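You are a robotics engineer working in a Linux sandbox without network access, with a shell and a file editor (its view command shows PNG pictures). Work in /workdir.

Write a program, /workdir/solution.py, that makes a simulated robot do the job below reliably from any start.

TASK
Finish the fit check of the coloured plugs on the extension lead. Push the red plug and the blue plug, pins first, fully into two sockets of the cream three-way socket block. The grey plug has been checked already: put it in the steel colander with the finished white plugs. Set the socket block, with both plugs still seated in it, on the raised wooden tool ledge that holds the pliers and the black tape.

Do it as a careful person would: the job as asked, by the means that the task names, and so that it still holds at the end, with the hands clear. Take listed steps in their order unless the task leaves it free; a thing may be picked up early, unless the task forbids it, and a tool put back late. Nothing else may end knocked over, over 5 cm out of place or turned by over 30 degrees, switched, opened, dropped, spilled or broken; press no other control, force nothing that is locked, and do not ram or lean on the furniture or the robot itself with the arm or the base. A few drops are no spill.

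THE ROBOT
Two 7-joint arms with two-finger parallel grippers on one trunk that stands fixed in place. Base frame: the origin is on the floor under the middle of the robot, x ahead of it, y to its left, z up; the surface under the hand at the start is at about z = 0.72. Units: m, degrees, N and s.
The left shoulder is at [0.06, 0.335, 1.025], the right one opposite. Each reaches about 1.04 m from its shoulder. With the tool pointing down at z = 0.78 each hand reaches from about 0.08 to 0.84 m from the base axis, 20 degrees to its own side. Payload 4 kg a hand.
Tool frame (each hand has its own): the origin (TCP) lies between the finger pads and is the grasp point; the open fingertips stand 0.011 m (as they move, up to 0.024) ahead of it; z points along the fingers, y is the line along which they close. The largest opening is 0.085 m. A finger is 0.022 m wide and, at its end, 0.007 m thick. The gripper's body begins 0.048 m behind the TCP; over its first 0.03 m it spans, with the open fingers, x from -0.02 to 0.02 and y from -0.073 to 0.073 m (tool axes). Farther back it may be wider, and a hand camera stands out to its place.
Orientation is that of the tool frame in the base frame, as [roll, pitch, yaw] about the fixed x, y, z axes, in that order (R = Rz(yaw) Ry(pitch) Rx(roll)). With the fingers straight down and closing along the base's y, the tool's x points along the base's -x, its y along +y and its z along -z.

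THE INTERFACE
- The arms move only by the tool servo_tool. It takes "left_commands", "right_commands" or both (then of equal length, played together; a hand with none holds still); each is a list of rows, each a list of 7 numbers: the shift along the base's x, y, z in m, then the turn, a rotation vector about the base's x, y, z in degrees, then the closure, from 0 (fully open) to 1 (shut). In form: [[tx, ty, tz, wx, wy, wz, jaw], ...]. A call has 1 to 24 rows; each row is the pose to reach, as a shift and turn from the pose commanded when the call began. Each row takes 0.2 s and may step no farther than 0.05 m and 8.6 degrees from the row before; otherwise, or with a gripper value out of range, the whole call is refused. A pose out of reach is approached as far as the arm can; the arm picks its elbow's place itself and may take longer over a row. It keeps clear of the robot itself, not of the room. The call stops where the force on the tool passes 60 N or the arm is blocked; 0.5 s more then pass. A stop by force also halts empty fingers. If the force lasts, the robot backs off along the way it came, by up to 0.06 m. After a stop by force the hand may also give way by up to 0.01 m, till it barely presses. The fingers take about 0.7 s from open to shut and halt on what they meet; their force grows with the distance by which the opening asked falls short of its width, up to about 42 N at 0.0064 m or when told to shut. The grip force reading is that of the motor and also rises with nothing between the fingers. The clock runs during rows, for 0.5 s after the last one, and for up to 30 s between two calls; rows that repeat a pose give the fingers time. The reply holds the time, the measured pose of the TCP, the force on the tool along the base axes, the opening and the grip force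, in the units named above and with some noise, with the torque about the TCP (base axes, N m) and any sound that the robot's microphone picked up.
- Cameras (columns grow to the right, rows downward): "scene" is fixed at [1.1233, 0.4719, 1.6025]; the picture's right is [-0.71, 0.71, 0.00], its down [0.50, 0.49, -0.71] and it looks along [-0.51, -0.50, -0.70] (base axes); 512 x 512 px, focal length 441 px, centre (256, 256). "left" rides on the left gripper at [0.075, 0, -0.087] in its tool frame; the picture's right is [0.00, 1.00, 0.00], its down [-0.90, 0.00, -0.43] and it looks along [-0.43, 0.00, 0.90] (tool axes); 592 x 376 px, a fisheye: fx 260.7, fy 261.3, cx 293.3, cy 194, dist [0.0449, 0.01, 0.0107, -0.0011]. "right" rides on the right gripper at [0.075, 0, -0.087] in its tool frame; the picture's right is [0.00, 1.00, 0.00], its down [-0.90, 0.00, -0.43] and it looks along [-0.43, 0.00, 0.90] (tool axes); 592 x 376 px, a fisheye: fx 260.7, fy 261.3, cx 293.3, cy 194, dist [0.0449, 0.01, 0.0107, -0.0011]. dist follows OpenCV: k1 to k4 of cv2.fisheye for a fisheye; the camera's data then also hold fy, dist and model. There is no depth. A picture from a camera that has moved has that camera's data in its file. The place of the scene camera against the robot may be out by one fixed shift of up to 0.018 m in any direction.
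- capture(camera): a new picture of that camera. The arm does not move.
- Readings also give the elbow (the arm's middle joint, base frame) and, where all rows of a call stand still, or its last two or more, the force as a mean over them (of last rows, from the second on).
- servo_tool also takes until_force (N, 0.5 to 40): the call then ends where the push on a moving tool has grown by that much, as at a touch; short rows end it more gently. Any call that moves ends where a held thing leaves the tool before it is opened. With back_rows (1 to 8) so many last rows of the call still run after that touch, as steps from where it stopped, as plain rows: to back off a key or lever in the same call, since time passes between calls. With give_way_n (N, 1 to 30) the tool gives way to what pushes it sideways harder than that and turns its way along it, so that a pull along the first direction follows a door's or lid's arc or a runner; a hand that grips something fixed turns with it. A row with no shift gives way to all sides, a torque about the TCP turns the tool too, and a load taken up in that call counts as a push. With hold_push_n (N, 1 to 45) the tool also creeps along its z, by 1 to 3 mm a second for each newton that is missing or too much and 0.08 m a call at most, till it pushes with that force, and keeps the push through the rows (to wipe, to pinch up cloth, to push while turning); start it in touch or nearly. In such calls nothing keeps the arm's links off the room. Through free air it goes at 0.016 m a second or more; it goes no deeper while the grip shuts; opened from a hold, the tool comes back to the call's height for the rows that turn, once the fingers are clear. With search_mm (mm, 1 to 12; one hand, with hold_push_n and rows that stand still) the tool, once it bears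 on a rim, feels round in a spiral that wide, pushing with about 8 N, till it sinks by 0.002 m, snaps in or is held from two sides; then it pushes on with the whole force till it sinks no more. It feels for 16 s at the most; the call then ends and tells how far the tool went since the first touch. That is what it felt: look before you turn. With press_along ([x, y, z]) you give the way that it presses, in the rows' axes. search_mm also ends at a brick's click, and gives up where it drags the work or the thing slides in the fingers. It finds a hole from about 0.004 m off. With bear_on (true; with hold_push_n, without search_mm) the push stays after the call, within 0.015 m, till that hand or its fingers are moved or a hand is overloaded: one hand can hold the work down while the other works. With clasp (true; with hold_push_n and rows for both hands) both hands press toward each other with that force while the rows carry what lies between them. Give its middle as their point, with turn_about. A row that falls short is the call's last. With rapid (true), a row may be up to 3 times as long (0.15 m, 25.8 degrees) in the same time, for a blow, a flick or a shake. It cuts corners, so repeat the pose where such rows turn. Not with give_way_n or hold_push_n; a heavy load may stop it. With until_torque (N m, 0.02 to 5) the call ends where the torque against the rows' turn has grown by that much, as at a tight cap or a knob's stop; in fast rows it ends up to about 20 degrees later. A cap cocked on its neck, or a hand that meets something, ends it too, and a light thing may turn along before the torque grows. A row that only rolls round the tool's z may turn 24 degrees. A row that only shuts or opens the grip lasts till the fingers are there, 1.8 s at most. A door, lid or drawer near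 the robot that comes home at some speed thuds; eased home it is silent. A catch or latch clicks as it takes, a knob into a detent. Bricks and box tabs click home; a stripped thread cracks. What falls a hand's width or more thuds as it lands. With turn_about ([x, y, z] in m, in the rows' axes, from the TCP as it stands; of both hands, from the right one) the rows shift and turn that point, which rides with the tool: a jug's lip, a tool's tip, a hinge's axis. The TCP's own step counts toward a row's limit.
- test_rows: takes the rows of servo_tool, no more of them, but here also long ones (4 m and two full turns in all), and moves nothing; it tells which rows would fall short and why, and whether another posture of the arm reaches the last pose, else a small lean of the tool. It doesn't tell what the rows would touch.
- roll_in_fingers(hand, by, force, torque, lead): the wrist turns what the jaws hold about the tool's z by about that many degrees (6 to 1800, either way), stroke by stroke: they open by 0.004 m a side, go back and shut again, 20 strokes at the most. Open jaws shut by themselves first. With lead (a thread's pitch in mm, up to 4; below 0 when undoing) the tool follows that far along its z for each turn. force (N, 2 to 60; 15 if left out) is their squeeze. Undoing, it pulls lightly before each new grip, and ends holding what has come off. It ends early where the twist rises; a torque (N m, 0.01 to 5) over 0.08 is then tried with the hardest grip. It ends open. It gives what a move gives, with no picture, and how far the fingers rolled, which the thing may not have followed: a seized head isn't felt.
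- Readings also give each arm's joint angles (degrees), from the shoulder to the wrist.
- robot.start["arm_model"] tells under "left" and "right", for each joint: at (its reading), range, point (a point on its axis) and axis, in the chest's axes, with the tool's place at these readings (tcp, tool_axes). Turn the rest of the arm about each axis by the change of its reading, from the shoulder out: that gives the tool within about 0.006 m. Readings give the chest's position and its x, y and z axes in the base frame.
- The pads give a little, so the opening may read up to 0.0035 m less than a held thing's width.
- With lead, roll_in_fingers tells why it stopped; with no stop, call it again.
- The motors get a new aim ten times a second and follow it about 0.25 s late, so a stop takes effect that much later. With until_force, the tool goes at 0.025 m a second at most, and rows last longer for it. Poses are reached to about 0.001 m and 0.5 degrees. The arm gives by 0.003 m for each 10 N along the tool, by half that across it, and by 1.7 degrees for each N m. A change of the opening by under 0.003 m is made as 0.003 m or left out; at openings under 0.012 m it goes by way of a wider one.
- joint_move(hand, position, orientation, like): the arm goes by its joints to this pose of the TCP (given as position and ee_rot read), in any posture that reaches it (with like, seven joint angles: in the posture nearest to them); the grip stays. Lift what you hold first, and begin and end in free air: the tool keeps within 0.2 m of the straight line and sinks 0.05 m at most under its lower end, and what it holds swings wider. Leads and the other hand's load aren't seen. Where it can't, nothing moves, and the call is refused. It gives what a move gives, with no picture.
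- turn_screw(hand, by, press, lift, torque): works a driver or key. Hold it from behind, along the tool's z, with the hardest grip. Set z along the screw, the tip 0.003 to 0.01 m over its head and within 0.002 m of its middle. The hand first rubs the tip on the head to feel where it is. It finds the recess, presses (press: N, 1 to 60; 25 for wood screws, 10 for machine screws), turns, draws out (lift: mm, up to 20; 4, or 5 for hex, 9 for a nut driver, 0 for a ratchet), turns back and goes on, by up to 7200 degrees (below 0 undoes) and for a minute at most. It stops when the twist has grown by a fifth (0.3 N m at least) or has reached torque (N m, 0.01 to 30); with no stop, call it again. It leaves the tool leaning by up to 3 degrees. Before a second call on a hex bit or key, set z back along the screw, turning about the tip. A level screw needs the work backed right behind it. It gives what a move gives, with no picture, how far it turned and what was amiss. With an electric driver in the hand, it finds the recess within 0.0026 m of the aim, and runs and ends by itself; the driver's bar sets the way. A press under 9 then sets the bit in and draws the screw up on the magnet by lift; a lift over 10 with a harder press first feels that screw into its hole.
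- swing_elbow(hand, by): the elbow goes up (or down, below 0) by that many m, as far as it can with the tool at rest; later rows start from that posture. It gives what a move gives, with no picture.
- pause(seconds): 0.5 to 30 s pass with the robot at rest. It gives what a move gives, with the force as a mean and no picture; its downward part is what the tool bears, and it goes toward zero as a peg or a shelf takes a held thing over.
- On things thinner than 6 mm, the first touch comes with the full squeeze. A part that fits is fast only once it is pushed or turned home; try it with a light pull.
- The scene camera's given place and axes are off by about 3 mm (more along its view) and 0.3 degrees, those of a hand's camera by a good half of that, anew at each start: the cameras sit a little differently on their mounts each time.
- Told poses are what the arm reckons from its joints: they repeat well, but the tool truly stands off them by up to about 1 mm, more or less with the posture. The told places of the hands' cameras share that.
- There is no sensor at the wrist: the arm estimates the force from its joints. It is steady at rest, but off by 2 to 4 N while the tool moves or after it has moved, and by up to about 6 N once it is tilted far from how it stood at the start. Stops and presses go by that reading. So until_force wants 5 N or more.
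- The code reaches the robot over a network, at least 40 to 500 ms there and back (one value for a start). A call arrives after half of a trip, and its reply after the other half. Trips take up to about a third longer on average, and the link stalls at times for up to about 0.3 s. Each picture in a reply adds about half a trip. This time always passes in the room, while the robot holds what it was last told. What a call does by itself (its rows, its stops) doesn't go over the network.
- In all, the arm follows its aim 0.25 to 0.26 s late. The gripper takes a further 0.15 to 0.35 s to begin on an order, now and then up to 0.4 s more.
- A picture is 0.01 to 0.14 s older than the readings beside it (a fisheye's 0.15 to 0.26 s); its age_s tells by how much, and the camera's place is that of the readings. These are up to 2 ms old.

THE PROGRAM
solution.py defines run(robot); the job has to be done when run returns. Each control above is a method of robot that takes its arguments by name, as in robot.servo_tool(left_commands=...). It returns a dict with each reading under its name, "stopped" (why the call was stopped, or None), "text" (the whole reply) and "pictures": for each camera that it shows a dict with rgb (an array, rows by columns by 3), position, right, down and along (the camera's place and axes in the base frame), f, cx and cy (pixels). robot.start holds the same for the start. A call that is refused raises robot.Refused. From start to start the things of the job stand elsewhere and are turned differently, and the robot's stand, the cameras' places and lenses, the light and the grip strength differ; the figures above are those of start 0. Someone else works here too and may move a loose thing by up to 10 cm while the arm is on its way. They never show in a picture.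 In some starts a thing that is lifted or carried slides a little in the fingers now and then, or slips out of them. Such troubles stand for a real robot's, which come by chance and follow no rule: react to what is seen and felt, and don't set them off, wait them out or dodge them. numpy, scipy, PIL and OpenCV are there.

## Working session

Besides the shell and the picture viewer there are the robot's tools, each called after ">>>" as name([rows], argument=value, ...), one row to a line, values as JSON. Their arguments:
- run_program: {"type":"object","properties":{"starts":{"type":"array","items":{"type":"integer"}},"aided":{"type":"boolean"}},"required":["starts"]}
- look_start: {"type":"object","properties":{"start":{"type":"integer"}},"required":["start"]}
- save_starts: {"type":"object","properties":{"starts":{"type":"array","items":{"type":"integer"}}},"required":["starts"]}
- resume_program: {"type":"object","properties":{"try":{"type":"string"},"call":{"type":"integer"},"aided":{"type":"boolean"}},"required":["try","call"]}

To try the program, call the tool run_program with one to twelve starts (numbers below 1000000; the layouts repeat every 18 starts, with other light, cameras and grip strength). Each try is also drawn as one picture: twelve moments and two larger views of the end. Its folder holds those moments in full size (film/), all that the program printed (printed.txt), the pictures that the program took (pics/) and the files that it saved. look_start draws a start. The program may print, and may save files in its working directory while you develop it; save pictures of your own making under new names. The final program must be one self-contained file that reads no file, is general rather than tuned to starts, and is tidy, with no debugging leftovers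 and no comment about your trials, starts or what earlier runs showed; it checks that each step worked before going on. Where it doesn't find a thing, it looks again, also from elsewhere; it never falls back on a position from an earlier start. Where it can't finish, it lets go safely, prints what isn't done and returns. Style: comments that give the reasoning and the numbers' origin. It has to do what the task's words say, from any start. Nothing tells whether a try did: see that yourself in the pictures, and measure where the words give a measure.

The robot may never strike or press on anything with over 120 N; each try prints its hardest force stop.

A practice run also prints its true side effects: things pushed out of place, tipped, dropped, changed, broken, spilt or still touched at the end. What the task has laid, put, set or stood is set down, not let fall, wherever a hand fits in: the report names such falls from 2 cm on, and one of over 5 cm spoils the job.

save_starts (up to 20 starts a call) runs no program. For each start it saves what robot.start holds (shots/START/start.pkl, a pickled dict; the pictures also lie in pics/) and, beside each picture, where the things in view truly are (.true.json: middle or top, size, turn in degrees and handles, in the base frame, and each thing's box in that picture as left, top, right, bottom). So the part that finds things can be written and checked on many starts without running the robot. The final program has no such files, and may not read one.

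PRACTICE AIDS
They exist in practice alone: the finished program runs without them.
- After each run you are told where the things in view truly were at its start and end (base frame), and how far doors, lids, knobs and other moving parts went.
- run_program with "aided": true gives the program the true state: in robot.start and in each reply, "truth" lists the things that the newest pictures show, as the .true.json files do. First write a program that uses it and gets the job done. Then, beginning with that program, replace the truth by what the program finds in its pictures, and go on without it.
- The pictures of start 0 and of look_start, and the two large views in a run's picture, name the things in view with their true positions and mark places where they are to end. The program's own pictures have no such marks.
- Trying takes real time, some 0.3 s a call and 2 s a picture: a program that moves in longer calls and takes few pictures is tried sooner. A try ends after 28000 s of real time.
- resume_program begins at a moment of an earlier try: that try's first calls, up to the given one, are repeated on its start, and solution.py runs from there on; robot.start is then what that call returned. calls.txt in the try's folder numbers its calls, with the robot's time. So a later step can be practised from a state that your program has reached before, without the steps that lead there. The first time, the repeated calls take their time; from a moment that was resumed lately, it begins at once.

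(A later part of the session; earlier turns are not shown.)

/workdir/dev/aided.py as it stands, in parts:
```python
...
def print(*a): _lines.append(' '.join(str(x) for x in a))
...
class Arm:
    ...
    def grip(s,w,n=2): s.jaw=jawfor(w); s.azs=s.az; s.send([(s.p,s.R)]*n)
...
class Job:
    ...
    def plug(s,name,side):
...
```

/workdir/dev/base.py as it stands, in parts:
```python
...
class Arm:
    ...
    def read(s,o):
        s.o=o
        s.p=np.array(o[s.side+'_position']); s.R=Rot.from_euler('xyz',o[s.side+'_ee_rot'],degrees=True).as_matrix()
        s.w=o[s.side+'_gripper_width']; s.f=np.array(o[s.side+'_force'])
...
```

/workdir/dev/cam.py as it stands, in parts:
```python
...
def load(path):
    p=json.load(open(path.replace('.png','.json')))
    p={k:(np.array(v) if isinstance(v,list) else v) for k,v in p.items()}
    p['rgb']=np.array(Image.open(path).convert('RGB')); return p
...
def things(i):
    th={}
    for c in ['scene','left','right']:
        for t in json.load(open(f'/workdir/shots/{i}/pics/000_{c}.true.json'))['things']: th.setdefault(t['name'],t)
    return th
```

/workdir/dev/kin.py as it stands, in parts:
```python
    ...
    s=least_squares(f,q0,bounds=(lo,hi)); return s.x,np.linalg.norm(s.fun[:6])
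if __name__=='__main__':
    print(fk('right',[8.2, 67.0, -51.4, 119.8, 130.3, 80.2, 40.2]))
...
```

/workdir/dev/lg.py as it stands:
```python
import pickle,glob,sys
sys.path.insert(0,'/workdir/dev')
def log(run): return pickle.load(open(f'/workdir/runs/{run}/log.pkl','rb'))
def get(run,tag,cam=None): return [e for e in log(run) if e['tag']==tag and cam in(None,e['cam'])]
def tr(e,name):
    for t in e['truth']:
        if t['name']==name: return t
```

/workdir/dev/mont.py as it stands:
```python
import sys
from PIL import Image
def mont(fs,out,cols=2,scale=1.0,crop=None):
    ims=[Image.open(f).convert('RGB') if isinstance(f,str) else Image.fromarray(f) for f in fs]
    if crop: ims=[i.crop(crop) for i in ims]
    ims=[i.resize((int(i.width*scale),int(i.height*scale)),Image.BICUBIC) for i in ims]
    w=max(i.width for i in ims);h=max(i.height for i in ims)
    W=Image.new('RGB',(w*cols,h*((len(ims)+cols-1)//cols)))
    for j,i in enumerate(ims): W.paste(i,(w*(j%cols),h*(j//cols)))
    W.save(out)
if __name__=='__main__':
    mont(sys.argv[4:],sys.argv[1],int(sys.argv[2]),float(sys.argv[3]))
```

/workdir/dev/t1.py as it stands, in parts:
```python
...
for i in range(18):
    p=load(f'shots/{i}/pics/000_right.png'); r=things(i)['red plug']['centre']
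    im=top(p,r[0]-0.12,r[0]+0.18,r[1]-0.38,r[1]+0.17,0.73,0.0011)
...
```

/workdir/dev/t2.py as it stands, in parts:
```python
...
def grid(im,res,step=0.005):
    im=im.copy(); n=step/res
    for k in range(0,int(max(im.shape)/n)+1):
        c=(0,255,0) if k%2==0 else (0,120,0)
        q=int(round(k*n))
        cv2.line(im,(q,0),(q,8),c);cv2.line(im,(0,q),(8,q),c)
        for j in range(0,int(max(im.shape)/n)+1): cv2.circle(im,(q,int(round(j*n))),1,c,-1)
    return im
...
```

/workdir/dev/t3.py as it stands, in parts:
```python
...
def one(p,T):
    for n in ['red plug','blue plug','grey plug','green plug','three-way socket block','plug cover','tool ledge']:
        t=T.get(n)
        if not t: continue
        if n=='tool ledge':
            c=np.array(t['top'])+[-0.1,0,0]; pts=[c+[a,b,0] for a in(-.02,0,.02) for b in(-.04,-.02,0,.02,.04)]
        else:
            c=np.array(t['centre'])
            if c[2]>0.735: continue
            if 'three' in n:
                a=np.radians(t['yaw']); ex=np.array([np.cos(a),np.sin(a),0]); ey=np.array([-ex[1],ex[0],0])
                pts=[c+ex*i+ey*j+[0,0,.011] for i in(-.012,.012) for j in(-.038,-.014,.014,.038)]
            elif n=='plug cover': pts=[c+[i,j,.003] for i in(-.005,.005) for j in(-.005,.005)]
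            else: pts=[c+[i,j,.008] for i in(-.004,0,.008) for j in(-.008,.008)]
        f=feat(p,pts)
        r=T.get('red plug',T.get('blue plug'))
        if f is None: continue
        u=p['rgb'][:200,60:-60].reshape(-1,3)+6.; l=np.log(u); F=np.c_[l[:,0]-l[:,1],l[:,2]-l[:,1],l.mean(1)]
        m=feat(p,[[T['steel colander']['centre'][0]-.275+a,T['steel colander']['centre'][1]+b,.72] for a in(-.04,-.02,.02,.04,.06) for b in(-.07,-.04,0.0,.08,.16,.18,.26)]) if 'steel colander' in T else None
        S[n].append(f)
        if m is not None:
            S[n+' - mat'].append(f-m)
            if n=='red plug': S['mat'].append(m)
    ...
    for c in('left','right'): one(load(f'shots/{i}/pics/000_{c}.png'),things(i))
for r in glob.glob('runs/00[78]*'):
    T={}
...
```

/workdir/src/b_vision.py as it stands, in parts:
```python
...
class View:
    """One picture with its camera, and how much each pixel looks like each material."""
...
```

View /workdir/pics/m_b33.png

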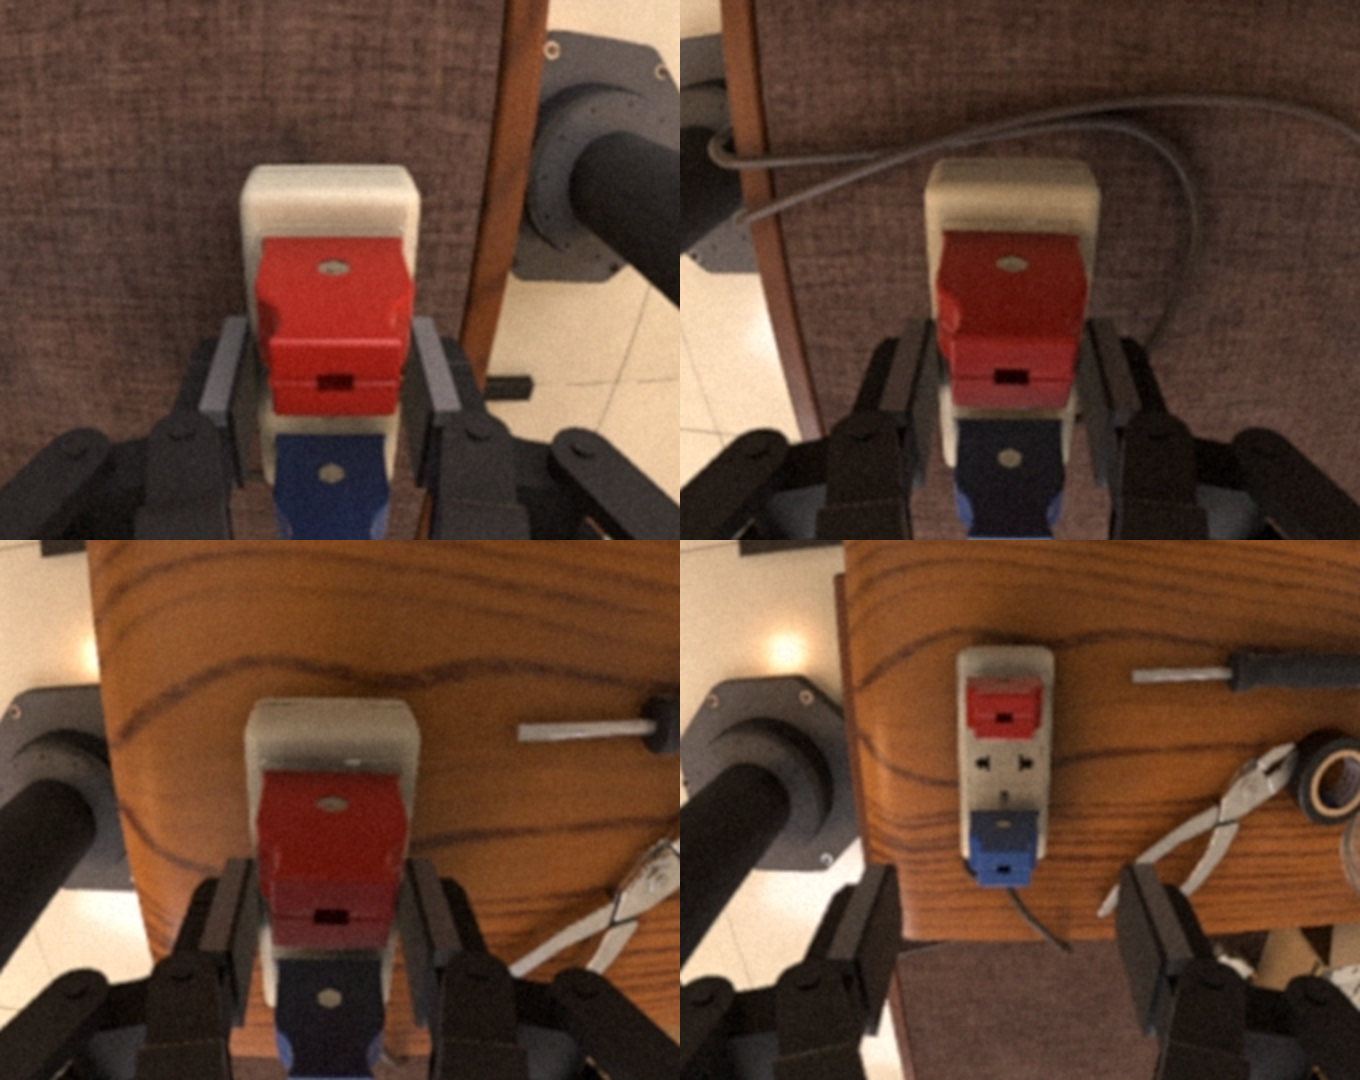

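```bash
cd /workdir && cat > dev/t5.py <<'E'
import sys,glob,pickle; sys.path.insert(0,'/workdir/dev')
exec(open('/workdir/src/a_head.py').read()+open('/workdir/src/b_vision.py').read())
from lg import *
from mont import mont
np.set_printoptions(precision=2,suppress=True,linewidth=200)
S=pickle.load(open('/workdir/shots/0/start.pkl','rb')); print(S['arm_model']['left']['range']); print([k for k in S])
for r in ['007_start1','008_start26']:
  for e in log(r):
    if e['cam']!='right' or e['tag'] in ('pre','held','at','lifted'): continue
    v=View.__new__(View); 
    class V2(View):
        def mat_colour(s): s.m=View.mat_colour(s); return s.m
    v=V2(e['pic'],0.72); print(e['tag'],v.m,end=' | ')
  print()
r='008_start26'
mont([get(r,'survey')[0]['pic']['rgb'],get(r,'survey')[1]['pic']['rgb'],get(r,'hover')[0]['pic']['rgb'],get(r,'colander')[0]['pic']['rgb'],get(r,'colander2')[0]['pic']['rgb'],get(r,'placed')[0]['pic']['rgb']],'pics/m_sv.png',3)
E
python3 dev/t5.py
```

```text
[[-175.0, 175.0], [-126.0, 126.0], [-175.0, 175.0], [2.0, 145.0], [-175.0, 175.0], [-117.0, 117.0], [-175.0, 175.0]]
['stopped', 'text', 't', 'left_position', 'left_ee_rot', 'left_force', 'left_wrist_torque', 'left_gripper_width', 'left_gripper_force', 'left_joint angles', 'left_elbow', 'right_position', 'right_ee_rot', 'right_force', 'right_wrist_torque', 'right_gripper_width', 'right_gripper_force', 'right_joint angles', 'right_elbow', 'chest position', 'chest axes', 'pictures', 'arm_model']
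survey [ 0.19 -0.04  4.51] | over [ 0.18 -0.04  4.55] | near [ 0.18 -0.03  4.6 ] | seated [ 0.18 -0.04  4.43] | survey [ 0.19 -0.04  4.36] | over [ 0.18 -0.04  4.46] | near [ 0.18 -0.04  4.43] | seated [ 0.18 -0.04  4.48] | survey [ 0.18 -0.04  4.5 ] | hover [ 0.19 -0.04  4.35] | colander [ 0.2  -0.06  4.3 ] | colander2 [ 0.24 -0.1   4.4 ] | placed [ 0.24 -0.1   4.4 ] | survey [ 0.19 -0.04  4.45] | 
survey [ 0.22 -0.04  4.46] | over [ 0.22 -0.04  4.34] | near [ 0.22 -0.04  4.44] | seated [ 0.22 -0.04  4.32] | survey [ 0.23 -0.04  4.26] | over [ 0.22 -0.04  4.42] | near [ 0.22 -0.03  4.38] | seated [ 0.22 -0.04  4.4 ] | survey [ 0.23 -0.04  4.31] | hover [ 0.23 -0.04  4.17] | colander [ 0.24 -0.1   4.4 ] | colander2 [ 0.24 -0.1   4.4 ] | placed [ 0.24 -0.1   4.4 ] | survey [ 0.23 -0.04  4.34] | bhover [ 0.22 -0.04  4.45] | bat [ 0.23 -0.04  4.32] | bheld [ 0.22 -0.04  4.41] | bput [ 0.22 -0.04  4.38] | 
```

View /workdir/pics/m_sv.png

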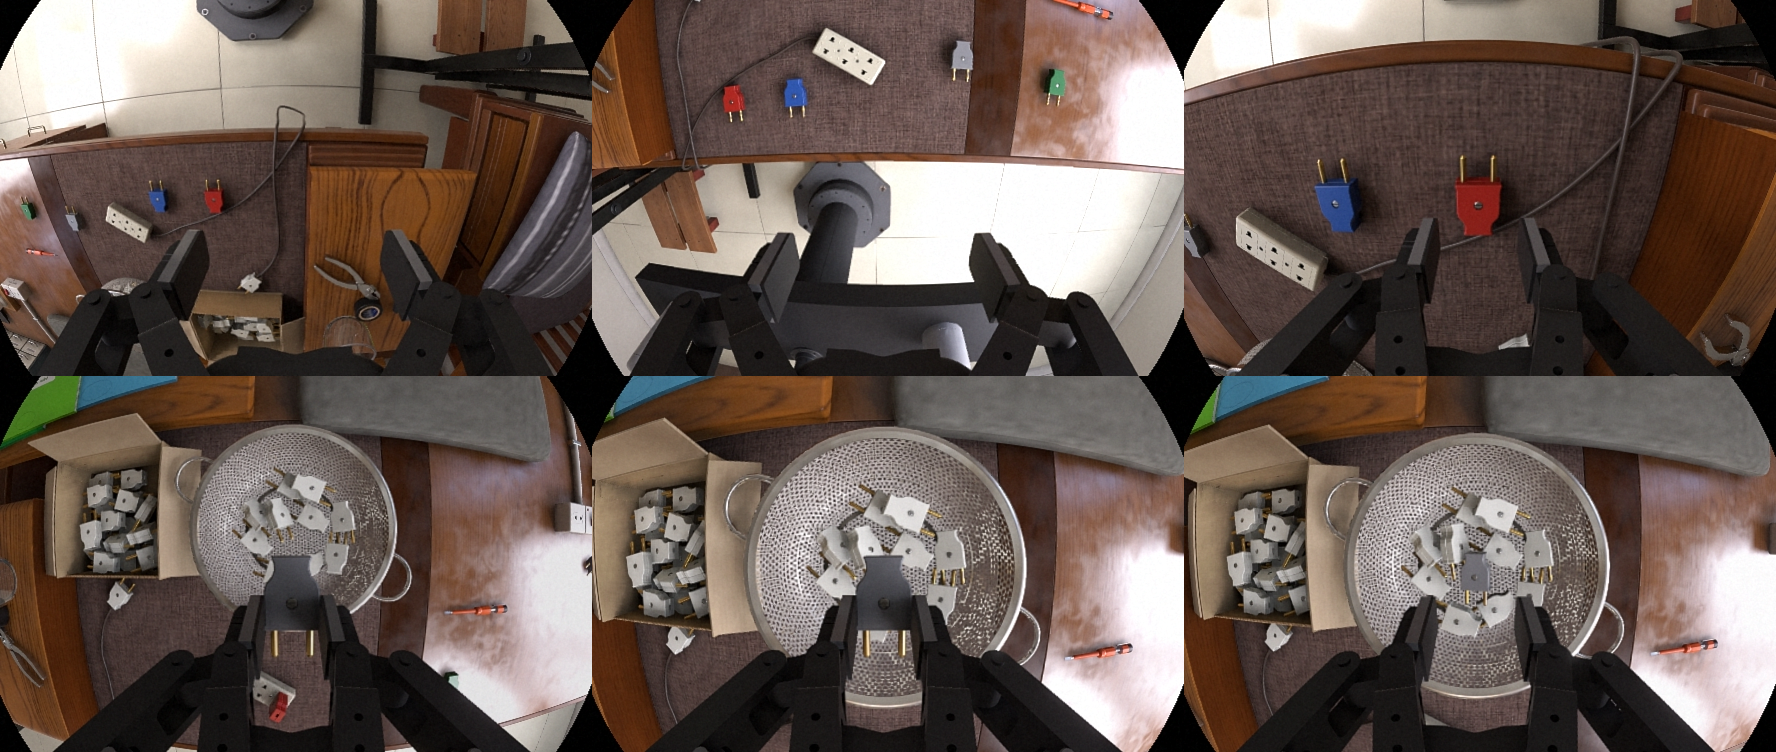

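```bash
cd /workdir && cp -r src src_v0 && cat > src/a_head.py <<'E'
"""Fit check of two plugs on an extension lead.

The plugs lie flat but have to go in pins down, and the desk is too far out for
one hand to turn them so. The left hand therefore lifts a plug by its sides and
passes it to the right one, which takes it from the tail and pushes it straight
down. The right hand then lays the grey plug in the colander, and the left one
sets the block on the ledge.

Everything is found with the hand cameras, heights are confirmed by touch, and
each thing is looked at again just before it is gripped, as it may have been
moved. Lengths are in m, angles in degrees, forces in N, all in the base frame.
"""
from collections import Counter
from dataclasses import dataclass, replace
from functools import partial

import cv2
import numpy as np
from scipy.spatial.transform import Rotation

UP = np.array([0.0, 0.0, 1.0])
DESK = 0.72                        # from the task

# Sizes of the things, measured in close-ups from the hand cameras and in the grip.
PLUG_THICK, PLUG_WIDE = 0.015, 0.0285
PLUG_FRONT, PLUG_TAIL = 0.010, -0.027     # along the pins, from the middle of the wide part
PIN_LONG, PIN_RADIUS, PIN_OFFSET = 0.0173, 0.002, 0.0095
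BLOCK_LONG, BLOCK_WIDE, BLOCK_HIGH = 0.089, 0.037, 0.021
SOCKET_PITCH = 0.028               # each socket's two holes lie across the block
SEATED_HIGH = BLOCK_HIGH + PLUG_FRONT - PLUG_TAIL
LEAD_THICK = 0.005
COLANDER_RADIUS, COLANDER_HIGH = 0.106, 0.085
LEDGE_LONG, LEDGE_WIDE, LEDGE_HIGH = 0.28, 0.19, 0.085

# The outer sockets leave room for the fingers. The block's x points to the red plug's.
SOCKETS = {"red": SOCKET_PITCH, "blue": -SOCKET_PITCH}

# Outlines seen from above, anticlockwise, in each thing's own axes.
_side = [(PLUG_FRONT, 0.014), (-0.0105, 0.0137), (-0.018, 0.009), (PLUG_TAIL, 0.0095)]
_square = np.array([(0.5, 0.5), (-0.5, 0.5), (-0.5, -0.5), (0.5, -0.5)])
_ring = np.radians(np.arange(0, 360, 10))
PLUG_OUTLINE = np.array(_side + [(x, -y) for x, y in _side[::-1]])
BLOCK_OUTLINE = _square * [BLOCK_LONG, BLOCK_WIDE]
LEDGE_OUTLINE = _square * [LEDGE_LONG, LEDGE_WIDE]
COLANDER_OUTLINE = COLANDER_RADIUS * np.c_[np.cos(_ring), np.sin(_ring)]
HOLES = np.array([(i * SOCKET_PITCH, j * PIN_OFFSET) for i in (-1, 0, 1) for j in (-1, 1)])
SCREWS = np.array([(-SOCKET_PITCH / 2, 0.0), (SOCKET_PITCH / 2, 0.0)])

# Colours are (log R/G, log B/G, mean log brightness), which the exposure only shifts.
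# The desk mat serves as the grey card: pictures are shifted till it has this colour.
MAT_COLOUR = np.array([0.24, -0.10, 4.4])


class Trouble(Exception):
    """A step did not work out; the message says what was seen or felt."""


# --------------------------------------------------------------------------- geometry

def heading(angle):
    """Level unit vector(s) at this angle from the base's x."""
    a = np.radians(angle)
    return np.stack([np.cos(a), np.sin(a), np.zeros_like(a)], -1)


def bearing(vector):
    return float(np.degrees(np.arctan2(vector[1], vector[0])))


def apart(a, b):
    """The level distance between points."""
    return np.linalg.norm((np.asarray(a) - b)[..., :2], axis=-1)


def at_height(point, z):
    return np.array([point[0], point[1], z])


def wrap(angle, near=0.0, period=360.0):
    """The equivalent of an angle that lies closest to `near`."""
    return (angle - near + period / 2) % period - period / 2 + near


def ramp(value, low, high):
    return np.clip((value - low) / (high - low), 0, 1)


def lattice(*axes):
    """All combinations of the given values, as one flat array for each axis."""
    return [values.ravel() for values in np.meshgrid(*axes, indexing="ij")]


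@dataclass
class Place:
    """Where a thing stands: the point under its middle, and the way its own x points."""
    point: np.ndarray
    angle: float = 0.0
    score: float = 0.0

    def at(self, along=0.0, across=0.0, height=0.0):
        along, across, height = (np.asarray(v, float)[..., None] for v in (along, across, height))
        return (self.point + along * heading(self.angle) + across * heading(self.angle + 90)
                + height * UP)

    def gap(self, points, long, wide):
        """How far the points keep from a rectangle of this size at this place."""
        offset = points - self.point
        return np.maximum(np.abs(offset @ heading(self.angle)) - long / 2,
                          np.abs(offset @ heading(self.angle + 90)) - wide / 2).min()

    def rated(self, rate):
        return float(rate(lambda *where: self.at(*where)[None])[0])

    def near(self, other, distance, angle):
        return (apart(self.point, other.point) < distance
                and abs(wrap(self.angle - other.angle)) < angle)


@dataclass
class Grid:
    """A level raster on which pictures are laid out as seen from straight above."""
    low: tuple
    high: tuple
    cell: float

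    def points(self, z):
        xs, ys = (np.arange(a, b, self.cell) for a, b in zip(self.low, self.high))
        return np.stack(np.broadcast_arrays(xs[:, None], ys[None, :], z), -1)

    @staticmethod
    def around(point, reach, cell):
        return Grid(point[:2] - reach, point[:2] + reach, cell)


# All that either hand can reach in front of the robot, finely and coarsely.
WORKSPACE = Grid((0.3, -0.6), (0.85, 0.35), 0.003)
WIDE_WORKSPACE = Grid((0.3, -0.6), (1.05, 0.6), 0.006)


E
cat > src/b_vision.py <<'E'
# --------------------------------------------------------------------------- seeing

class View:
    """One hand camera picture, and how much each of its pixels looks like each material."""

    def __init__(self, picture, balance):
        """`balance` is the camera's last colour shift; it is kept where no mat is in view."""
        self.origin = np.array(picture["position"], float)
        self.axes = np.array([picture[k] for k in ("right", "down", "along")], float)
        self.focal = np.array([picture["f"], picture["fy"]])
        self.centre = np.array([picture["cx"], picture["cy"]])
        self.dist = picture["dist"]
        # The offset of 6 grey levels keeps grain in dark parts from passing as colour.
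        logs = np.log(cv2.GaussianBlur(picture["rgb"].astype(np.float32), (0, 0), 0.6) + 6)
        self.colour = np.dstack([logs[..., 0] - logs[..., 1], logs[..., 2] - logs[..., 1],
                                 logs.mean(2)])
        # The hand's own fingers come into the picture about 25 rows under its centre.
        self.clear = np.ones(logs.shape[:2], np.float32)
        self.clear[int(self.centre[1]) + 25:] = 0
        self.balance = MAT_COLOUR - self.mat_colour(MAT_COLOUR - balance)
        self.colour += self.balance.astype(np.float32)

    def pixels(self, points):
        """OpenCV's fisheye model."""
        seen = (np.asarray(points) - self.origin) @ self.axes.T
        radius = np.hypot(seen[..., 0], seen[..., 1]) + 1e-9
        angle = np.arctan2(radius, seen[..., 2])
        spread = angle * np.polyval([*self.dist[::-1], 1.0], angle ** 2)
        return self.centre + self.focal * seen[..., :2] * (spread / radius)[..., None]

    def sample(self, image, points):
        """The image's values at an array of points in the room; 0 outside the picture."""
        points = np.asarray(points)
        where = self.pixels(points.reshape(-1, points.shape[-2], 3)).astype(np.float32)
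        values = cv2.remap(image, where[..., 0], where[..., 1], cv2.INTER_LINEAR)
        return values.reshape(points.shape[:-1] + image.shape[2:])

    def mat_colour(self, expected):
        """The commonest colour on the desk among those near the mat's expected one."""
        points = Grid((0.4, -0.4), (0.8, 0.2), 0.004).points(DESK)
        blurred = cv2.GaussianBlur(self.colour, (0, 0), 1.5)
        colours = self.sample(blurred, points)[self.sample(self.clear, points) > 0.99]
        found = expected
        for spread in (0.16, 0.10, 0.06):
            near = colours[(np.linalg.norm(colours[:, :2] - found[:2], axis=1) < spread)
                           & (np.abs(colours[:, 2] - found[2]) < 0.65)]
            if len(near) < 500:
                return expected
            found = np.median(near, axis=0)
        return found

    def like(self, material):
        """0 to 1 for each pixel. The limits lie midway between the materials' colours."""
        red, blue, light = np.moveaxis(self.colour, 2, 0)
        light = light - MAT_COLOUR[2]

        def near(r, b, low, high):
            return 1 - ramp(np.hypot(red - r, blue - b), low, high)

        if material == "red":           # wood and the orange tester are short of blue too
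            share = ramp(red + 0.8 * np.minimum(blue, 0), 0.4, 0.7)
        elif material == "blue":
            share = ramp(blue - red, 0.1, 0.45) * ramp(blue, 0.0, 0.2)
        elif material == "green":
            share = ramp(-red, 0.15, 0.35) * ramp(-blue, 0.0, 0.15)
        elif material == "grey":
            share = near(0.02, 0.02, 0.11, 0.2) * ramp(light, 0.15, 0.4)
        elif material == "cream":
            share = near(0.06, -0.12, 0.2, 0.3) * ramp(light, 0.25, 0.55)
        elif material == "steel":
            share = near(0.06, -0.08, 0.14, 0.24) * ramp(light, 0.0, 0.3)
        elif material == "brass":
            share = ramp(-blue, 0.2, 0.45) * (1 - ramp(red, 0.35, 0.5))
        elif material == "wood":
            share = ramp(-blue, 0.25, 0.45) * ramp(red, 0.22, 0.34)
        else:
            share = near(*MAT_COLOUR[:2], 0.08, 0.16) * (1 - ramp(np.abs(light), 0.35, 0.6))
        return share.astype(np.float32)


def best_place(rate, start, shift, turn, steps=3, rounds=4):
    """Search ever finer grids of shifts and turns about `start` for the best rating.

    rate(spread) gives a rating for each candidate, where spread(along, across, height)
    turns points in the thing's axes into an array of candidates by points by 3.
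    """
    best = start
    for _ in range(rounds):
        shifts = np.linspace(-shift, shift, 2 * steps + 1)
        turns = np.linspace(-turn, turn, 2 * max(2, int(turn / 10)) + 1) if turn else [0.0]
        dx, dy, angle = lattice(shifts, shifts, turns)
        angle = angle + best.angle
        middle = best.point + np.c_[dx, dy, 0 * dx]
        ahead, left = heading(angle), heading(angle + 90)

        def spread(along, across, height):
            return (middle[:, None] + along[:, None] * ahead[:, None]
                    + across[:, None] * left[:, None] + np.asarray(height)[..., None] * UP)

        ratings = rate(spread)
        i = int(np.argmax(ratings))
        best = Place(middle[i], float(wrap(angle[i])), float(ratings[i]))
        shift, turn = 1.2 * shift / steps, min(turn / 2, 10)
    return best


def best_of(places, least):
    return max((p for p in places if p.score > least), key=lambda p: p.score, default=None)


def outline_rating(view, mask, outline, high, gaps):
    """Rates a prism's place: its top is to lie on the mask, its surroundings off it.

    Side faces may be lit or shaded, so they count for neither: beyond an edge that
    faces the camera, the surroundings are taken at the prism's foot.
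    """
    points, normals = [], []
    for a, b in zip(outline, np.roll(outline, -1, axis=0)):
        length = np.linalg.norm(b - a)
        count = max(1, round(length / (2 * gaps[-1])))
        points += [a + (b - a) * (k + 0.5) / count for k in range(count)]
        normals += [np.array([b[1] - a[1], a[0] - b[0]]) / length] * count
    points, normals = np.array(points), np.array(normals)
    inner = np.vstack([points - gap * normals for gap in gaps])
    outer = np.vstack([points + gap * normals for gap in gaps])

    def rate(spread):
        top, around = spread(*inner.T, high), spread(*outer.T, high)
        facing = np.sum((around - top) * (view.origin - around), -1) > 0
        around[..., 2] -= high * facing
        return view.sample(mask, top).mean(1) - view.sample(mask, around).mean(1)

    return rate


def blobs(view, mask, grid, height, size, most):
    """Points on the desk under the strongest blobs of about this radius at this height."""
    points = grid.points(DESK + height)
    plan = view.sample(mask, points)
    strength = (cv2.GaussianBlur(plan, (0, 0), 0.6 * size / grid.cell)
                - cv2.GaussianBlur(plan, (0, 0), 1.6 * size / grid.cell))
    found = []
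    while len(found) < most and strength.max() > 0.12:
        peak = points[np.unravel_index(np.argmax(strength), strength.shape)]
        found.append(at_height(peak, DESK))
        strength[apart(points, peak) < 1.5 * size] = 0
    return found


def find_plug(view, name, grid):
    """A plug of this colour that lies flat on the desk (its x along the pins), or None."""
    mask, brass = view.like(name), view.like("brass")
    body = outline_rating(view, mask, PLUG_OUTLINE, PLUG_THICK, (0.001, 0.0025))
    along, across = lattice(PLUG_FRONT + np.array([0.006, 0.010, 0.014]), [-PIN_OFFSET, PIN_OFFSET])

    def pins(spread):
        on, between = (view.sample(brass, spread(along, across * k, PLUG_THICK / 2)).mean(1)
                       for k in (1.0, 0.2))
        return on - between

    found = []
    for point in blobs(view, mask, grid, PLUG_THICK, 0.015, 10 if name == "grey" else 3):
        place = best_place(lambda spread: body(spread) + 0.15 * pins(spread),
                           Place(point), 0.012, 180, steps=4, rounds=2)
        found.append(best_place(body, place, 0.002, 5, rounds=3))
    if name == "grey":      # steel tools and white plugs share its hue, so more is asked
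        return best_of([p for p in found if 0.4 < whiteness(view, p) < 0.8], 0.62)
    return best_of(found, 0.45)


def whiteness(view, plug):
    """About 0.6 for the grey plug and 0.95 for a white one, which is lighter and less blue."""
    face = plug.at(*lattice([-0.008, 0, 0.006], [-0.008, 0.008], [PLUG_THICK]))
    _, blue, light = np.median(view.sample(view.colour, face), axis=0)
    return light - MAT_COLOUR[2] - 2.0 * blue


def darkness(view):
    """How much darker than its bright surroundings a small spot is, from 0 to 1."""
    light = view.colour[..., 2]
    kernel = cv2.getStructuringElement(cv2.MORPH_ELLIPSE, (19, 19))
    closed = cv2.morphologyEx(light, cv2.MORPH_CLOSE, kernel)
    return ((1 - np.exp(light - closed)) * ramp(closed - MAT_COLOUR[2], 0.1, 0.4)).astype("f4")


def holes_rating(view, holes):
    """Rates a block's place: dark within each round hole, light just outside of it."""
    dark = darkness(view)
    ring = heading(np.arange(0, 360, 45.0))[:, :2]
    inner = np.vstack([hole + 0.0016 * ring for hole in holes])
    # A flat slot joins each hole on its inner side, so only the outer half is ringed.
    arc = heading(np.arange(-10, 191, 25.0))[:, :2]
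    outer = np.vstack([hole + 0.0032 * arc * [1, np.sign(hole[1])] for hole in holes])
    return lambda spread: (view.sample(dark, spread(*inner.T, BLOCK_HIGH)).mean(1)
                           - view.sample(dark, spread(*outer.T, BLOCK_HIGH)).mean(1))


def standing_rating(view, name):
    """Rates a block's place by the colour seen where this plug stands if it is seated."""
    mask = view.like(name)
    inside = lattice(SOCKETS[name] + np.array([-0.005, 0.005]), [-0.007, 0.007],
                     np.linspace(BLOCK_HIGH + 0.004, SEATED_HIGH - 0.003, 4))
    return lambda spread: view.sample(mask, spread(*inside)).mean(1)


def find_block(view, grid, seated):
    """The socket block with these plugs in it, or None. Empty, it may be either way round."""
    mask = view.like("cream")
    for name in seated:     # a seated plug hides the block and its surroundings alike
        mask = np.maximum(mask, 0.6 * view.like(name))
    body = outline_rating(view, mask, BLOCK_OUTLINE, BLOCK_HIGH, (0.002, 0.004))
    taken = [SOCKETS[name] for name in seated]
    holes = holes_rating(view, HOLES[~np.isin(HOLES[:, 0], taken)])
    plugs = [standing_rating(view, name) for name in seated]

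    def shape(spread):
        return body(spread) + 0.3 * sum(rate(spread) for rate in plugs)

    found = []
    for point in blobs(view, mask, grid, BLOCK_HIGH, 0.022, 6):
        place = best_place(shape, Place(point), 0.028, 180 if seated else 90, steps=7, rounds=2)
        if place.score > 0.4:
            found.append(best_place(lambda spread: shape(spread) + holes(spread),
                                    place, 0.005, 6, steps=4))
    return best_of(found, 0.65)


def lead_on_top(view, block):
    """Where along the empty block its lead lies on it: dark parts that are no holes or screws."""
    along, across = lattice(np.arange(-0.041, 0.0411, 0.001), np.arange(-0.015, 0.0151, 0.001))
    spots = np.c_[along, across]
    plain = np.all([apart(spots, centre) > radius for centres, radius
                    in ((HOLES, 0.006), (SCREWS, 0.004)) for centre in centres], axis=0)
    light = view.sample(view.colour[..., 2], block.at(along, across, BLOCK_HIGH))
    covered = plain & (light < np.median(light) - 0.45)
    return along[covered] if covered.sum() >= 12 else along[:0]


def lead_mark(view, block, end):
    """How dark the middle of this end face (+1 or -1) is against the rest of it."""
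    across, heights = np.linspace(-0.013, 0.013, 27), np.linspace(0.005, 0.011, 4)
    face = block.at(end * BLOCK_LONG / 2, across[:, None], heights[None, :])
    profile = view.sample(view.colour[..., 2], face).mean(1)
    return np.percentile(profile, 80) - profile[np.abs(across) < 0.007].min()


def pin_to_hole(view, block, name, hand):
    """The level shift that takes a plug, standing on the block beside its socket, over it.

    The camera sees the nearer pin and the nearer holes side by side in one plane, so
    its own errors cancel. `hand` is the place of the TCP, its x toward the camera.
    """
    row = np.sign(heading(hand.angle) @ heading(block.angle + 90)) * PIN_OFFSET
    holes = holes_rating(view, np.array([(SOCKETS[name], row), (0.0, row)]))
    block = best_place(holes, block, 0.005, 0, steps=10, rounds=3)

    # Brass is darkest against cream in the blue channel. The tip is a half sphere.
    red, blue, light = np.moveaxis(view.colour, 2, 0)
    channel = (light + (2 * blue - red) / 3).astype(np.float32)
    edge = np.vstack([heading(np.linspace(-90, 90, 7)), [(-1, 1, 0), (-1, -1, 0)]])

    def rate(spread):
        inside, outside = (view.sample(channel, spread(*(k * PIN_RADIUS * edge[:, :2].T), PIN_RADIUS))
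                           for k in (0.6, 1.4))
        return np.minimum(outside - inside, 0.8).mean(1)

    expected = Place(at_height(hand.at(PIN_OFFSET), DESK + BLOCK_HIGH), hand.angle)
    pin = best_place(rate, expected, 0.005, 0, steps=10, rounds=3)
    if block.score < 0.2 or pin.score < 0.15:
        return None
    return block.at(SOCKETS[name], row, BLOCK_HIGH) - pin.point


def find_colander(view):
    """The middle of the colander, from its rim, or None."""
    mask = cv2.GaussianBlur(view.like("steel"), (0, 0), 1.5)
    inner = np.vstack([COLANDER_OUTLINE * k for k in (0.97, 0.85, 0.6)])
    outer = np.vstack([COLANDER_OUTLINE * k for k in (1.06, 1.15)])

    def rate(spread):
        return (view.sample(mask, spread(*inner.T, COLANDER_HIGH)).mean(1)
                - view.sample(mask, spread(*outer.T, COLANDER_HIGH)).mean(1))

    return best_of([best_place(rate, Place(point), 0.06, 0, steps=8)
                    for point in blobs(view, mask, WIDE_WORKSPACE, COLANDER_HIGH, 0.09, 4)], 0.4)


def find_ledge(view):
    """The raised wooden ledge, which runs away from the robot, or None."""
    mask = cv2.GaussianBlur(view.like("wood"), (0, 0), 1.5)
    top = outline_rating(view, mask, LEDGE_OUTLINE, LEDGE_HIGH, (0.004, 0.010))
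    return best_of([best_place(top, Place(point), 0.1, 4, steps=12)
                    for point in blobs(view, mask, WIDE_WORKSPACE, LEDGE_HIGH, 0.08, 4)], 0.35)


def free_lane(view, ledge):
    """Where along the ledge a strip across it keeps farthest from the tools and the ends."""
    along = np.arange(-LEDGE_LONG / 2, LEDGE_LONG / 2, 0.002)
    across = np.arange(-LEDGE_WIDE / 2 + 0.01, BLOCK_LONG / 2 + 0.01, 0.002)
    points = ledge.at(along[:, None], across[None, :], LEDGE_HIGH)
    wood = cv2.GaussianBlur(view.sample(view.like("wood") * view.clear, points), (0, 0), 1.0)
    taken = (wood.min(1) < 0.4) & (np.abs(along) < LEDGE_LONG / 2 - 0.015)
    taken[[0, -1]] = True
    room = np.abs(along[:, None] - along[taken]).min(1)
    return along[np.argmax(room)], room.max()


def room_on_mat(view):
    """For each point of the workspace, the radius of the bare mat round it."""
    bare = view.sample(view.like("mat") * view.clear, WORKSPACE.points(DESK))
    bare = cv2.GaussianBlur(bare, (0, 0), 2.0) > 0.45      # blurred so that the lead passes
    return WORKSPACE.cell * cv2.distanceTransform(bare.astype(np.uint8), cv2.DIST_L2, 5)


E
cat > dev/t4.py <<'E'
import sys,time,glob,collections; sys.path.insert(0,'/workdir/dev')
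exec(open('/workdir/src/a_head.py').read()+open('/workdir/src/b_vision.py').read())
from cam import load,things
from lg import *
np.set_printoptions(precision=2,suppress=True,linewidth=200)
S=collections.defaultdict(list)
NAME={'block':'three-way socket block','col':'steel colander','ledge':'tool ledge'}
def seated_of(T): return [n for n in('red','blue') if T[n+' plug']['centre'][2]>0.745 and T[n+' plug']['tilt']<10 and np.linalg.norm(np.array(T[n+' plug']['centre'])-T[NAME['block']]['centre'])<0.04]
def check(src,tag,v,T,names,near):
    for n in names:
        t=T.get(NAME.get(n,n+' plug'))
        if t is None: continue
        c=np.array(t.get('centre',t.get('top')))
        if n not in('col','ledge') and c[2]>0.735: continue
        uv=v.pixels(c); vis=20<uv[0]<570 and 10<uv[1]<205
        g=Grid.around(c,0.14,0.003) if near else WORKSPACE
        t0=time.time(); seated=seated_of(T) if n=='block' else []
        pl=find_block(v,g,seated) if n=='block' else find_colander(v) if n=='col' else find_ledge(v) if n=='ledge' else find_plug(v,n,g)
        dt=time.time()-t0
        if pl is None:
            if vis or n=='ledge': print('MISS',src,tag,n,uv)
            continue
        e=(pl.point-c)[:2]*1e3; ea=wrap(pl.angle-t['yaw']+90,0,180 if n in('block','ledge') else 360) if n!='col' else 0
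        x=0
        if n=='grey': x=whiteness(v,pl)
        if n=='ledge': x=free_lane(v,pl); x=x[1]; 
        if n=='block': x=min(pl.rated(standing_rating(v,k)) for k in seated) if seated else len(lead_on_top(v,pl))
        if n=='block' and not seated and x and near: print('LEAD',src,tag,x,lead_on_top(v,pl).min().round(3),lead_on_top(v,pl).max().round(3))
        if np.linalg.norm(e)>(8 if n not in('col','ledge') else 15) or abs(ea)>8: print('BAD',src,tag,n,e,round(ea),round(pl.score,2),vis,round(x,2))
        else: S[tag+' '+n+str(len(seated) or '')].append([*e,ea,pl.score,dt,x])
def report():
  for k in sorted(S):
    a=np.array(S[k]); print(k.ljust(18),len(a),'mean',a.mean(0)[:5],'sd',a.std(0)[:3],'min score',a[:,3].min().round(2),'x',a[:,5].min().round(3),a[:,5].max().round(3))
if __name__=='__main__':
  for i in range(18):
    check(i,'start',View(load(f'shots/{i}/pics/000_right.png'),np.zeros(3)),things(i),['red','blue','grey','green','block'] ,False)
    check(i,'start',View(load(f'shots/{i}/pics/000_left.png'),np.zeros(3)),things(i),['ledge'] ,False)
  for r in sorted(glob.glob('runs/00[78]*')):
    T={}; B={'left':np.zeros(3),'right':np.zeros(3)}
    for j,e in enumerate(log(r[5:])):
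        T.update({t['name']:t for t in e['truth']}); src=r[5:]+':'+str(j)
        if 'start20' in r and 5<j<44: continue
        if e['tag'] not in('survey','hover','over','seated','bhover','colander','colander2','placed','ledge'): continue
        v=View(e['pic'],B[e['cam']]); B[e['cam']]=v.balance
        if e['tag']=='survey': check(src,'survey',v,T,['red','blue','grey','block'] if j<2 else ['block'],False)
        if e['tag']=='hover': check(src,'hover',v,T,['red','blue'] if e['cam']=='left' else ['grey'],True)
        if e['tag'] in('over','seated','bhover'): check(src,e['tag'],v,T,['block'],True)
        if e['tag'] in('colander','colander2','placed'): check(src,e['tag'],v,T,['col'],True)
        if e['tag'] in('ledge',): check(src,e['tag'],v,T,['ledge'],True)
  report()
E
time python3 dev/t4.py
```

```text
BAD 0 start ledge [-79.45 -13.84] 0 0.4 False 0.08
BAD 1 start ledge [-47.73 -10.09] -1 0.41 True 0.06
BAD 2 start ledge [-74.64 -14.43] 1 0.4 False 0.06
BAD 3 start ledge [-73.75 -12.5 ] 0 0.41 False 0.08
BAD 4 start ledge [-58.79 -24.43] 3 0.44 False 0.06
BAD 5 start ledge [-70.24 -20.37] 0 0.4 False 0.08
BAD 6 start ledge [-71.17 -11.18] -2 0.39 False 0.06
BAD 7 start ledge [-67.53 -13.08] -3 0.4 False 0.07
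BAD 8 start ledge [-72.66 -19.6 ] 1 0.44 False 0.05
MISS 9 start ledge [399.5  189.75]
BAD 10 start ledge [-56.07 -19.53] 0 0.45 False 0.06
BAD 11 start ledge [-73.23 -15.09] -2 0.38 False 0.05
BAD 12 start ledge [-63.97 -12.75] 0 0.46 False 0.06
BAD 13 start ledge [-29.18 -14.63] 1 0.41 True 0.06
BAD 14 start ledge [-73.26 -13.6 ] -1 0.44 False 0.05
BAD 15 start ledge [-50.86 -17.29] 1 0.48 True 0.06
BAD 16 start red [  3.4  -11.69] 102 0.62 True 0
BAD 16 start ledge [-53.58 -20.65] 0 0.47 True 0.07
BAD 17 start ledge [-75.7  -29.11] 4 0.49 False 0.05
MISS 007_start1:28 colander2 col [294.18 193.12]
MISS 007_start1:29 placed col [293.47 191.51]
BAD 007_start1:31 ledge ledge [-36.65 -10.78] -1 0.43 True 0.07
BAD 007_start1:32 ledge ledge [-39.58  -7.08] -2 0.42 True 0.06
LEAD 008_start18:9 over 134 -0.005 0.025
MISS 008_start18:23 survey block [219.41  87.08]
MISS 008_start18:30 survey block [264.45  84.45]
BAD 008_start18:31 ledge ledge [-51.69 -10.81] 0 0.41 False 0.05
MISS 008_start18:32 ledge ledge [274.51 223.17]
LEAD 008_start20:51 over 119 -0.025 0.023
BAD 008_start20:59 colander2 col [ -54.84 -247.85] 0 0.56 True 0
BAD 008_start20:60 placed col [ -57.67 -256.81] 0 0.54 True 0
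BAD 008_start20:62 ledge ledge [-29.67 -15.92] -2 0.41 False 0.06
MISS 008_start20:63 ledge ledge [313.56 224.28]
BAD 008_start24:31 ledge ledge [-28.96 -11.42] 0 0.4 False 0.06
BAD 008_start24:32 ledge ledge [-29.62  -8.15] 1 0.39 False 0.05
BAD 008_start26:23 survey block [-154.6   152.03] 33 0.68 True 0.0
BAD 008_start26:29 placed col [ -57.54 -262.48] 0 0.53 True 0
BAD 008_start26:31 ledge ledge [-54.85 -10.05] 0 0.45 False 0.06
BAD 008_start26:32 ledge ledge [-53.97  -7.73] 1 0.39 False 0.06
BAD 008_start28:23 survey block [ 2.35 -8.54] 0 1.3 True 0.91
BAD 008_start28:31 ledge ledge [-27.5  -13.48] 0 0.39 False 0.06
MISS 008_start28:32 ledge ledge [314.25 222.93]
BAD 008_start29:1 survey red [ 5.15 -3.41] 25 0.6 True 0
BAD 008_start29:32 ledge ledge [-53.94 -12.42] 2 0.42 False 0.06
BAD 008_start29:33 ledge ledge [-52.98  -6.71] 2 0.36 False 0.06
MISS 008_start30:28 colander2 col [291.9  192.08]
MISS 008_start30:29 placed col [292.93 191.27]
MISS 008_start30:30 survey block [230.71 200.7 ]
BAD 008_start30:31 ledge ledge [-39.7  -13.43] 0 0.46 True 0.07
BAD 008_start30:32 ledge ledge [-41.91  -9.26] 0 0.38 True 0.07
MISS 008_start33:27 colander col [293.6  151.81]
MISS 008_start33:28 colander2 col [293.   191.01]
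MISS 008_start33:29 placed col [293.24 190.83]
MISS 008_start33:30 survey block [227.31 204.74]
BAD 008_start33:31 ledge ledge [-40.5  -10.66] -1 0.45 True 0.07
MISS 008_start33:32 ledge ledge [313.53 186.97]
bhover block1      2 mean [-0.58 -2.34  0.69  1.62  3.9 ] sd [0.83 0.79 0.06] min score 1.55 x 1.0 1.0
bhover block2      10 mean [ 0.08 -0.56 -0.15  1.82  4.55] sd [1.43 1.54 1.4 ] min score 1.5 x 0.445 1.0
colander col       8 mean [ 1.8  -0.76  0.    0.55  0.26] sd [1.8  1.74 0.  ] min score 0.48 x 0.0 0.0
colander2 col      5 mean [ 0.72 -0.4   0.    0.58  0.3 ] sd [0.65 0.94 0.  ] min score 0.54 x 0.0 0.0
hover blue         19 mean [-1.3   0.5   0.03  0.98  0.41] sd [1.76 1.3  0.62] min score 0.88 x 0.0 0.0
hover grey         9 mean [ 0.29 -0.32  0.14  0.99  1.22] sd [1.27 1.04 0.26] min score 0.98 x 0.596 0.761
hover red          11 mean [-1.24 -0.71 -0.5   0.94  0.38] sd [1.69 1.97 0.58] min score 0.9 x 0.0 0.0
over block         9 mean [ 0.32  0.41 -0.03  1.59  2.  ] sd [1.41 0.8  0.38] min score 1.4 x 0.0 134.0
over block1        8 mean [0.76 0.04 0.33 1.61 3.76] sd [1.41 0.92 0.42] min score 1.5 x 0.713 0.888
placed col         4 mean [ 0.5  -0.29  0.    0.6   0.28] sd [1.48 0.63 0.  ] min score 0.59 x 0.0 0.0
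seated block1      10 mean [0.63 0.13 0.17 1.76 3.66] sd [1.37 1.02 0.4 ] min score 1.42 x 0.803 1.0
seated block2      7 mean [ 1.18  0.26 -0.18  1.81  4.14] sd [1.05 1.06 1.1 ] min score 1.56 x 0.693 0.856
start block        18 mean [-1.19 -1.7   0.04  1.2   1.59] sd [1.73 1.26 0.39] min score 0.97 x 0.0 115.0
start blue         18 mean [-0.28 -1.49 -0.97  0.8   0.36] sd [1.92 1.46 1.03] min score 0.74 x 0.0 0.0
start green        10 mean [-2.61  0.45  0.25  0.87  0.22] sd [2.01 1.48 0.64] min score 0.82 x 0.0 0.0
start grey         18 mean [-0.58 -1.68 -0.07  0.86  1.29] sd [1.79 1.44 0.97] min score 0.8 x 0.534 0.722
start red          17 mean [-0.19 -2.08 -0.7   0.7   0.4 ] sd [1.96 1.67 2.1 ] min score 0.62 x 0.0 0.0
survey block       18 mean [-0.14 -0.23 -0.08  1.25  2.1 ] sd [1.54 1.86 0.4 ] min score 0.94 x 0.0 465.0
survey block1      12 mean [ 0.85 -0.42  0.33  1.45  3.66] sd [1.29 2.37 0.58] min score 1.29 x 0.905 1.0
survey block2      8 mean [-0.43 -1.26 -0.44  1.59  4.01] sd [2.31 2.21 1.13] min score 0.67 x 0.812 1.0
survey blue        18 mean [ 0.33 -0.3   0.14  0.86  0.39] sd [1.88 1.67 0.97] min score 0.65 x 0.0 0.0
survey grey        18 mean [-0.16 -0.58 -0.49  0.88  1.59] sd [1.61 1.95 1.39] min score 0.67 x 0.516 0.772
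survey red         17 mean [ 0.67 -0.91  1.03  0.76  0.47] sd [1.86 1.37 1.65] min score 0.69 x 0.0 0.0
real	9m26.134s
user	7m57.422s
sys	1m25.789s
```

```bash
cd /workdir && cat > dev/t6.py <<'E'
import sys; sys.path.insert(0,'/workdir/dev')
exec(open('/workdir/src/a_head.py').read()+open('/workdir/src/b_vision.py').read())
from lg import *
from mont import mont
np.set_printoptions(precision=2,suppress=True,linewidth=200)
def g3(m): return np.dstack([np.uint8(np.clip(m,0,1)*255)]*3)
ims=[]
for r,j,mat in [('008_start26',31,'wood'),('008_start33',32,'wood'),('008_start33',27,'steel'),('008_start26',29,'steel')]:
    L=log(r); e=L[j]; b=View(L[0 if e['cam']=='left' else 1]['pic'],np.zeros(3)).balance
    v=View(e['pic'],b); print(b,v.balance)
    ims+=[e['pic']['rgb'],g3(v.like(mat)),np.uint8(np.clip(np.dstack([v.colour[...,0]*1.0+0.2,0.4+0*v.colour[...,0],v.colour[...,1]*0.8+0.8]),0,1)*255)]
mont(ims,'pics/m_mask.png',3,0.85)
E
python3 dev/t6.py
```

```text
[-0.   -0.03  0.08] [-0.   -0.03  0.19]
[-0.08  0.07  0.09] [-0.08  0.07  0.16]
[0.01 0.02 0.11] [ 0.15  0.02 -0.31]
[ 0.02 -0.06 -0.05] [ 0.02 -0.06 -0.05]
```

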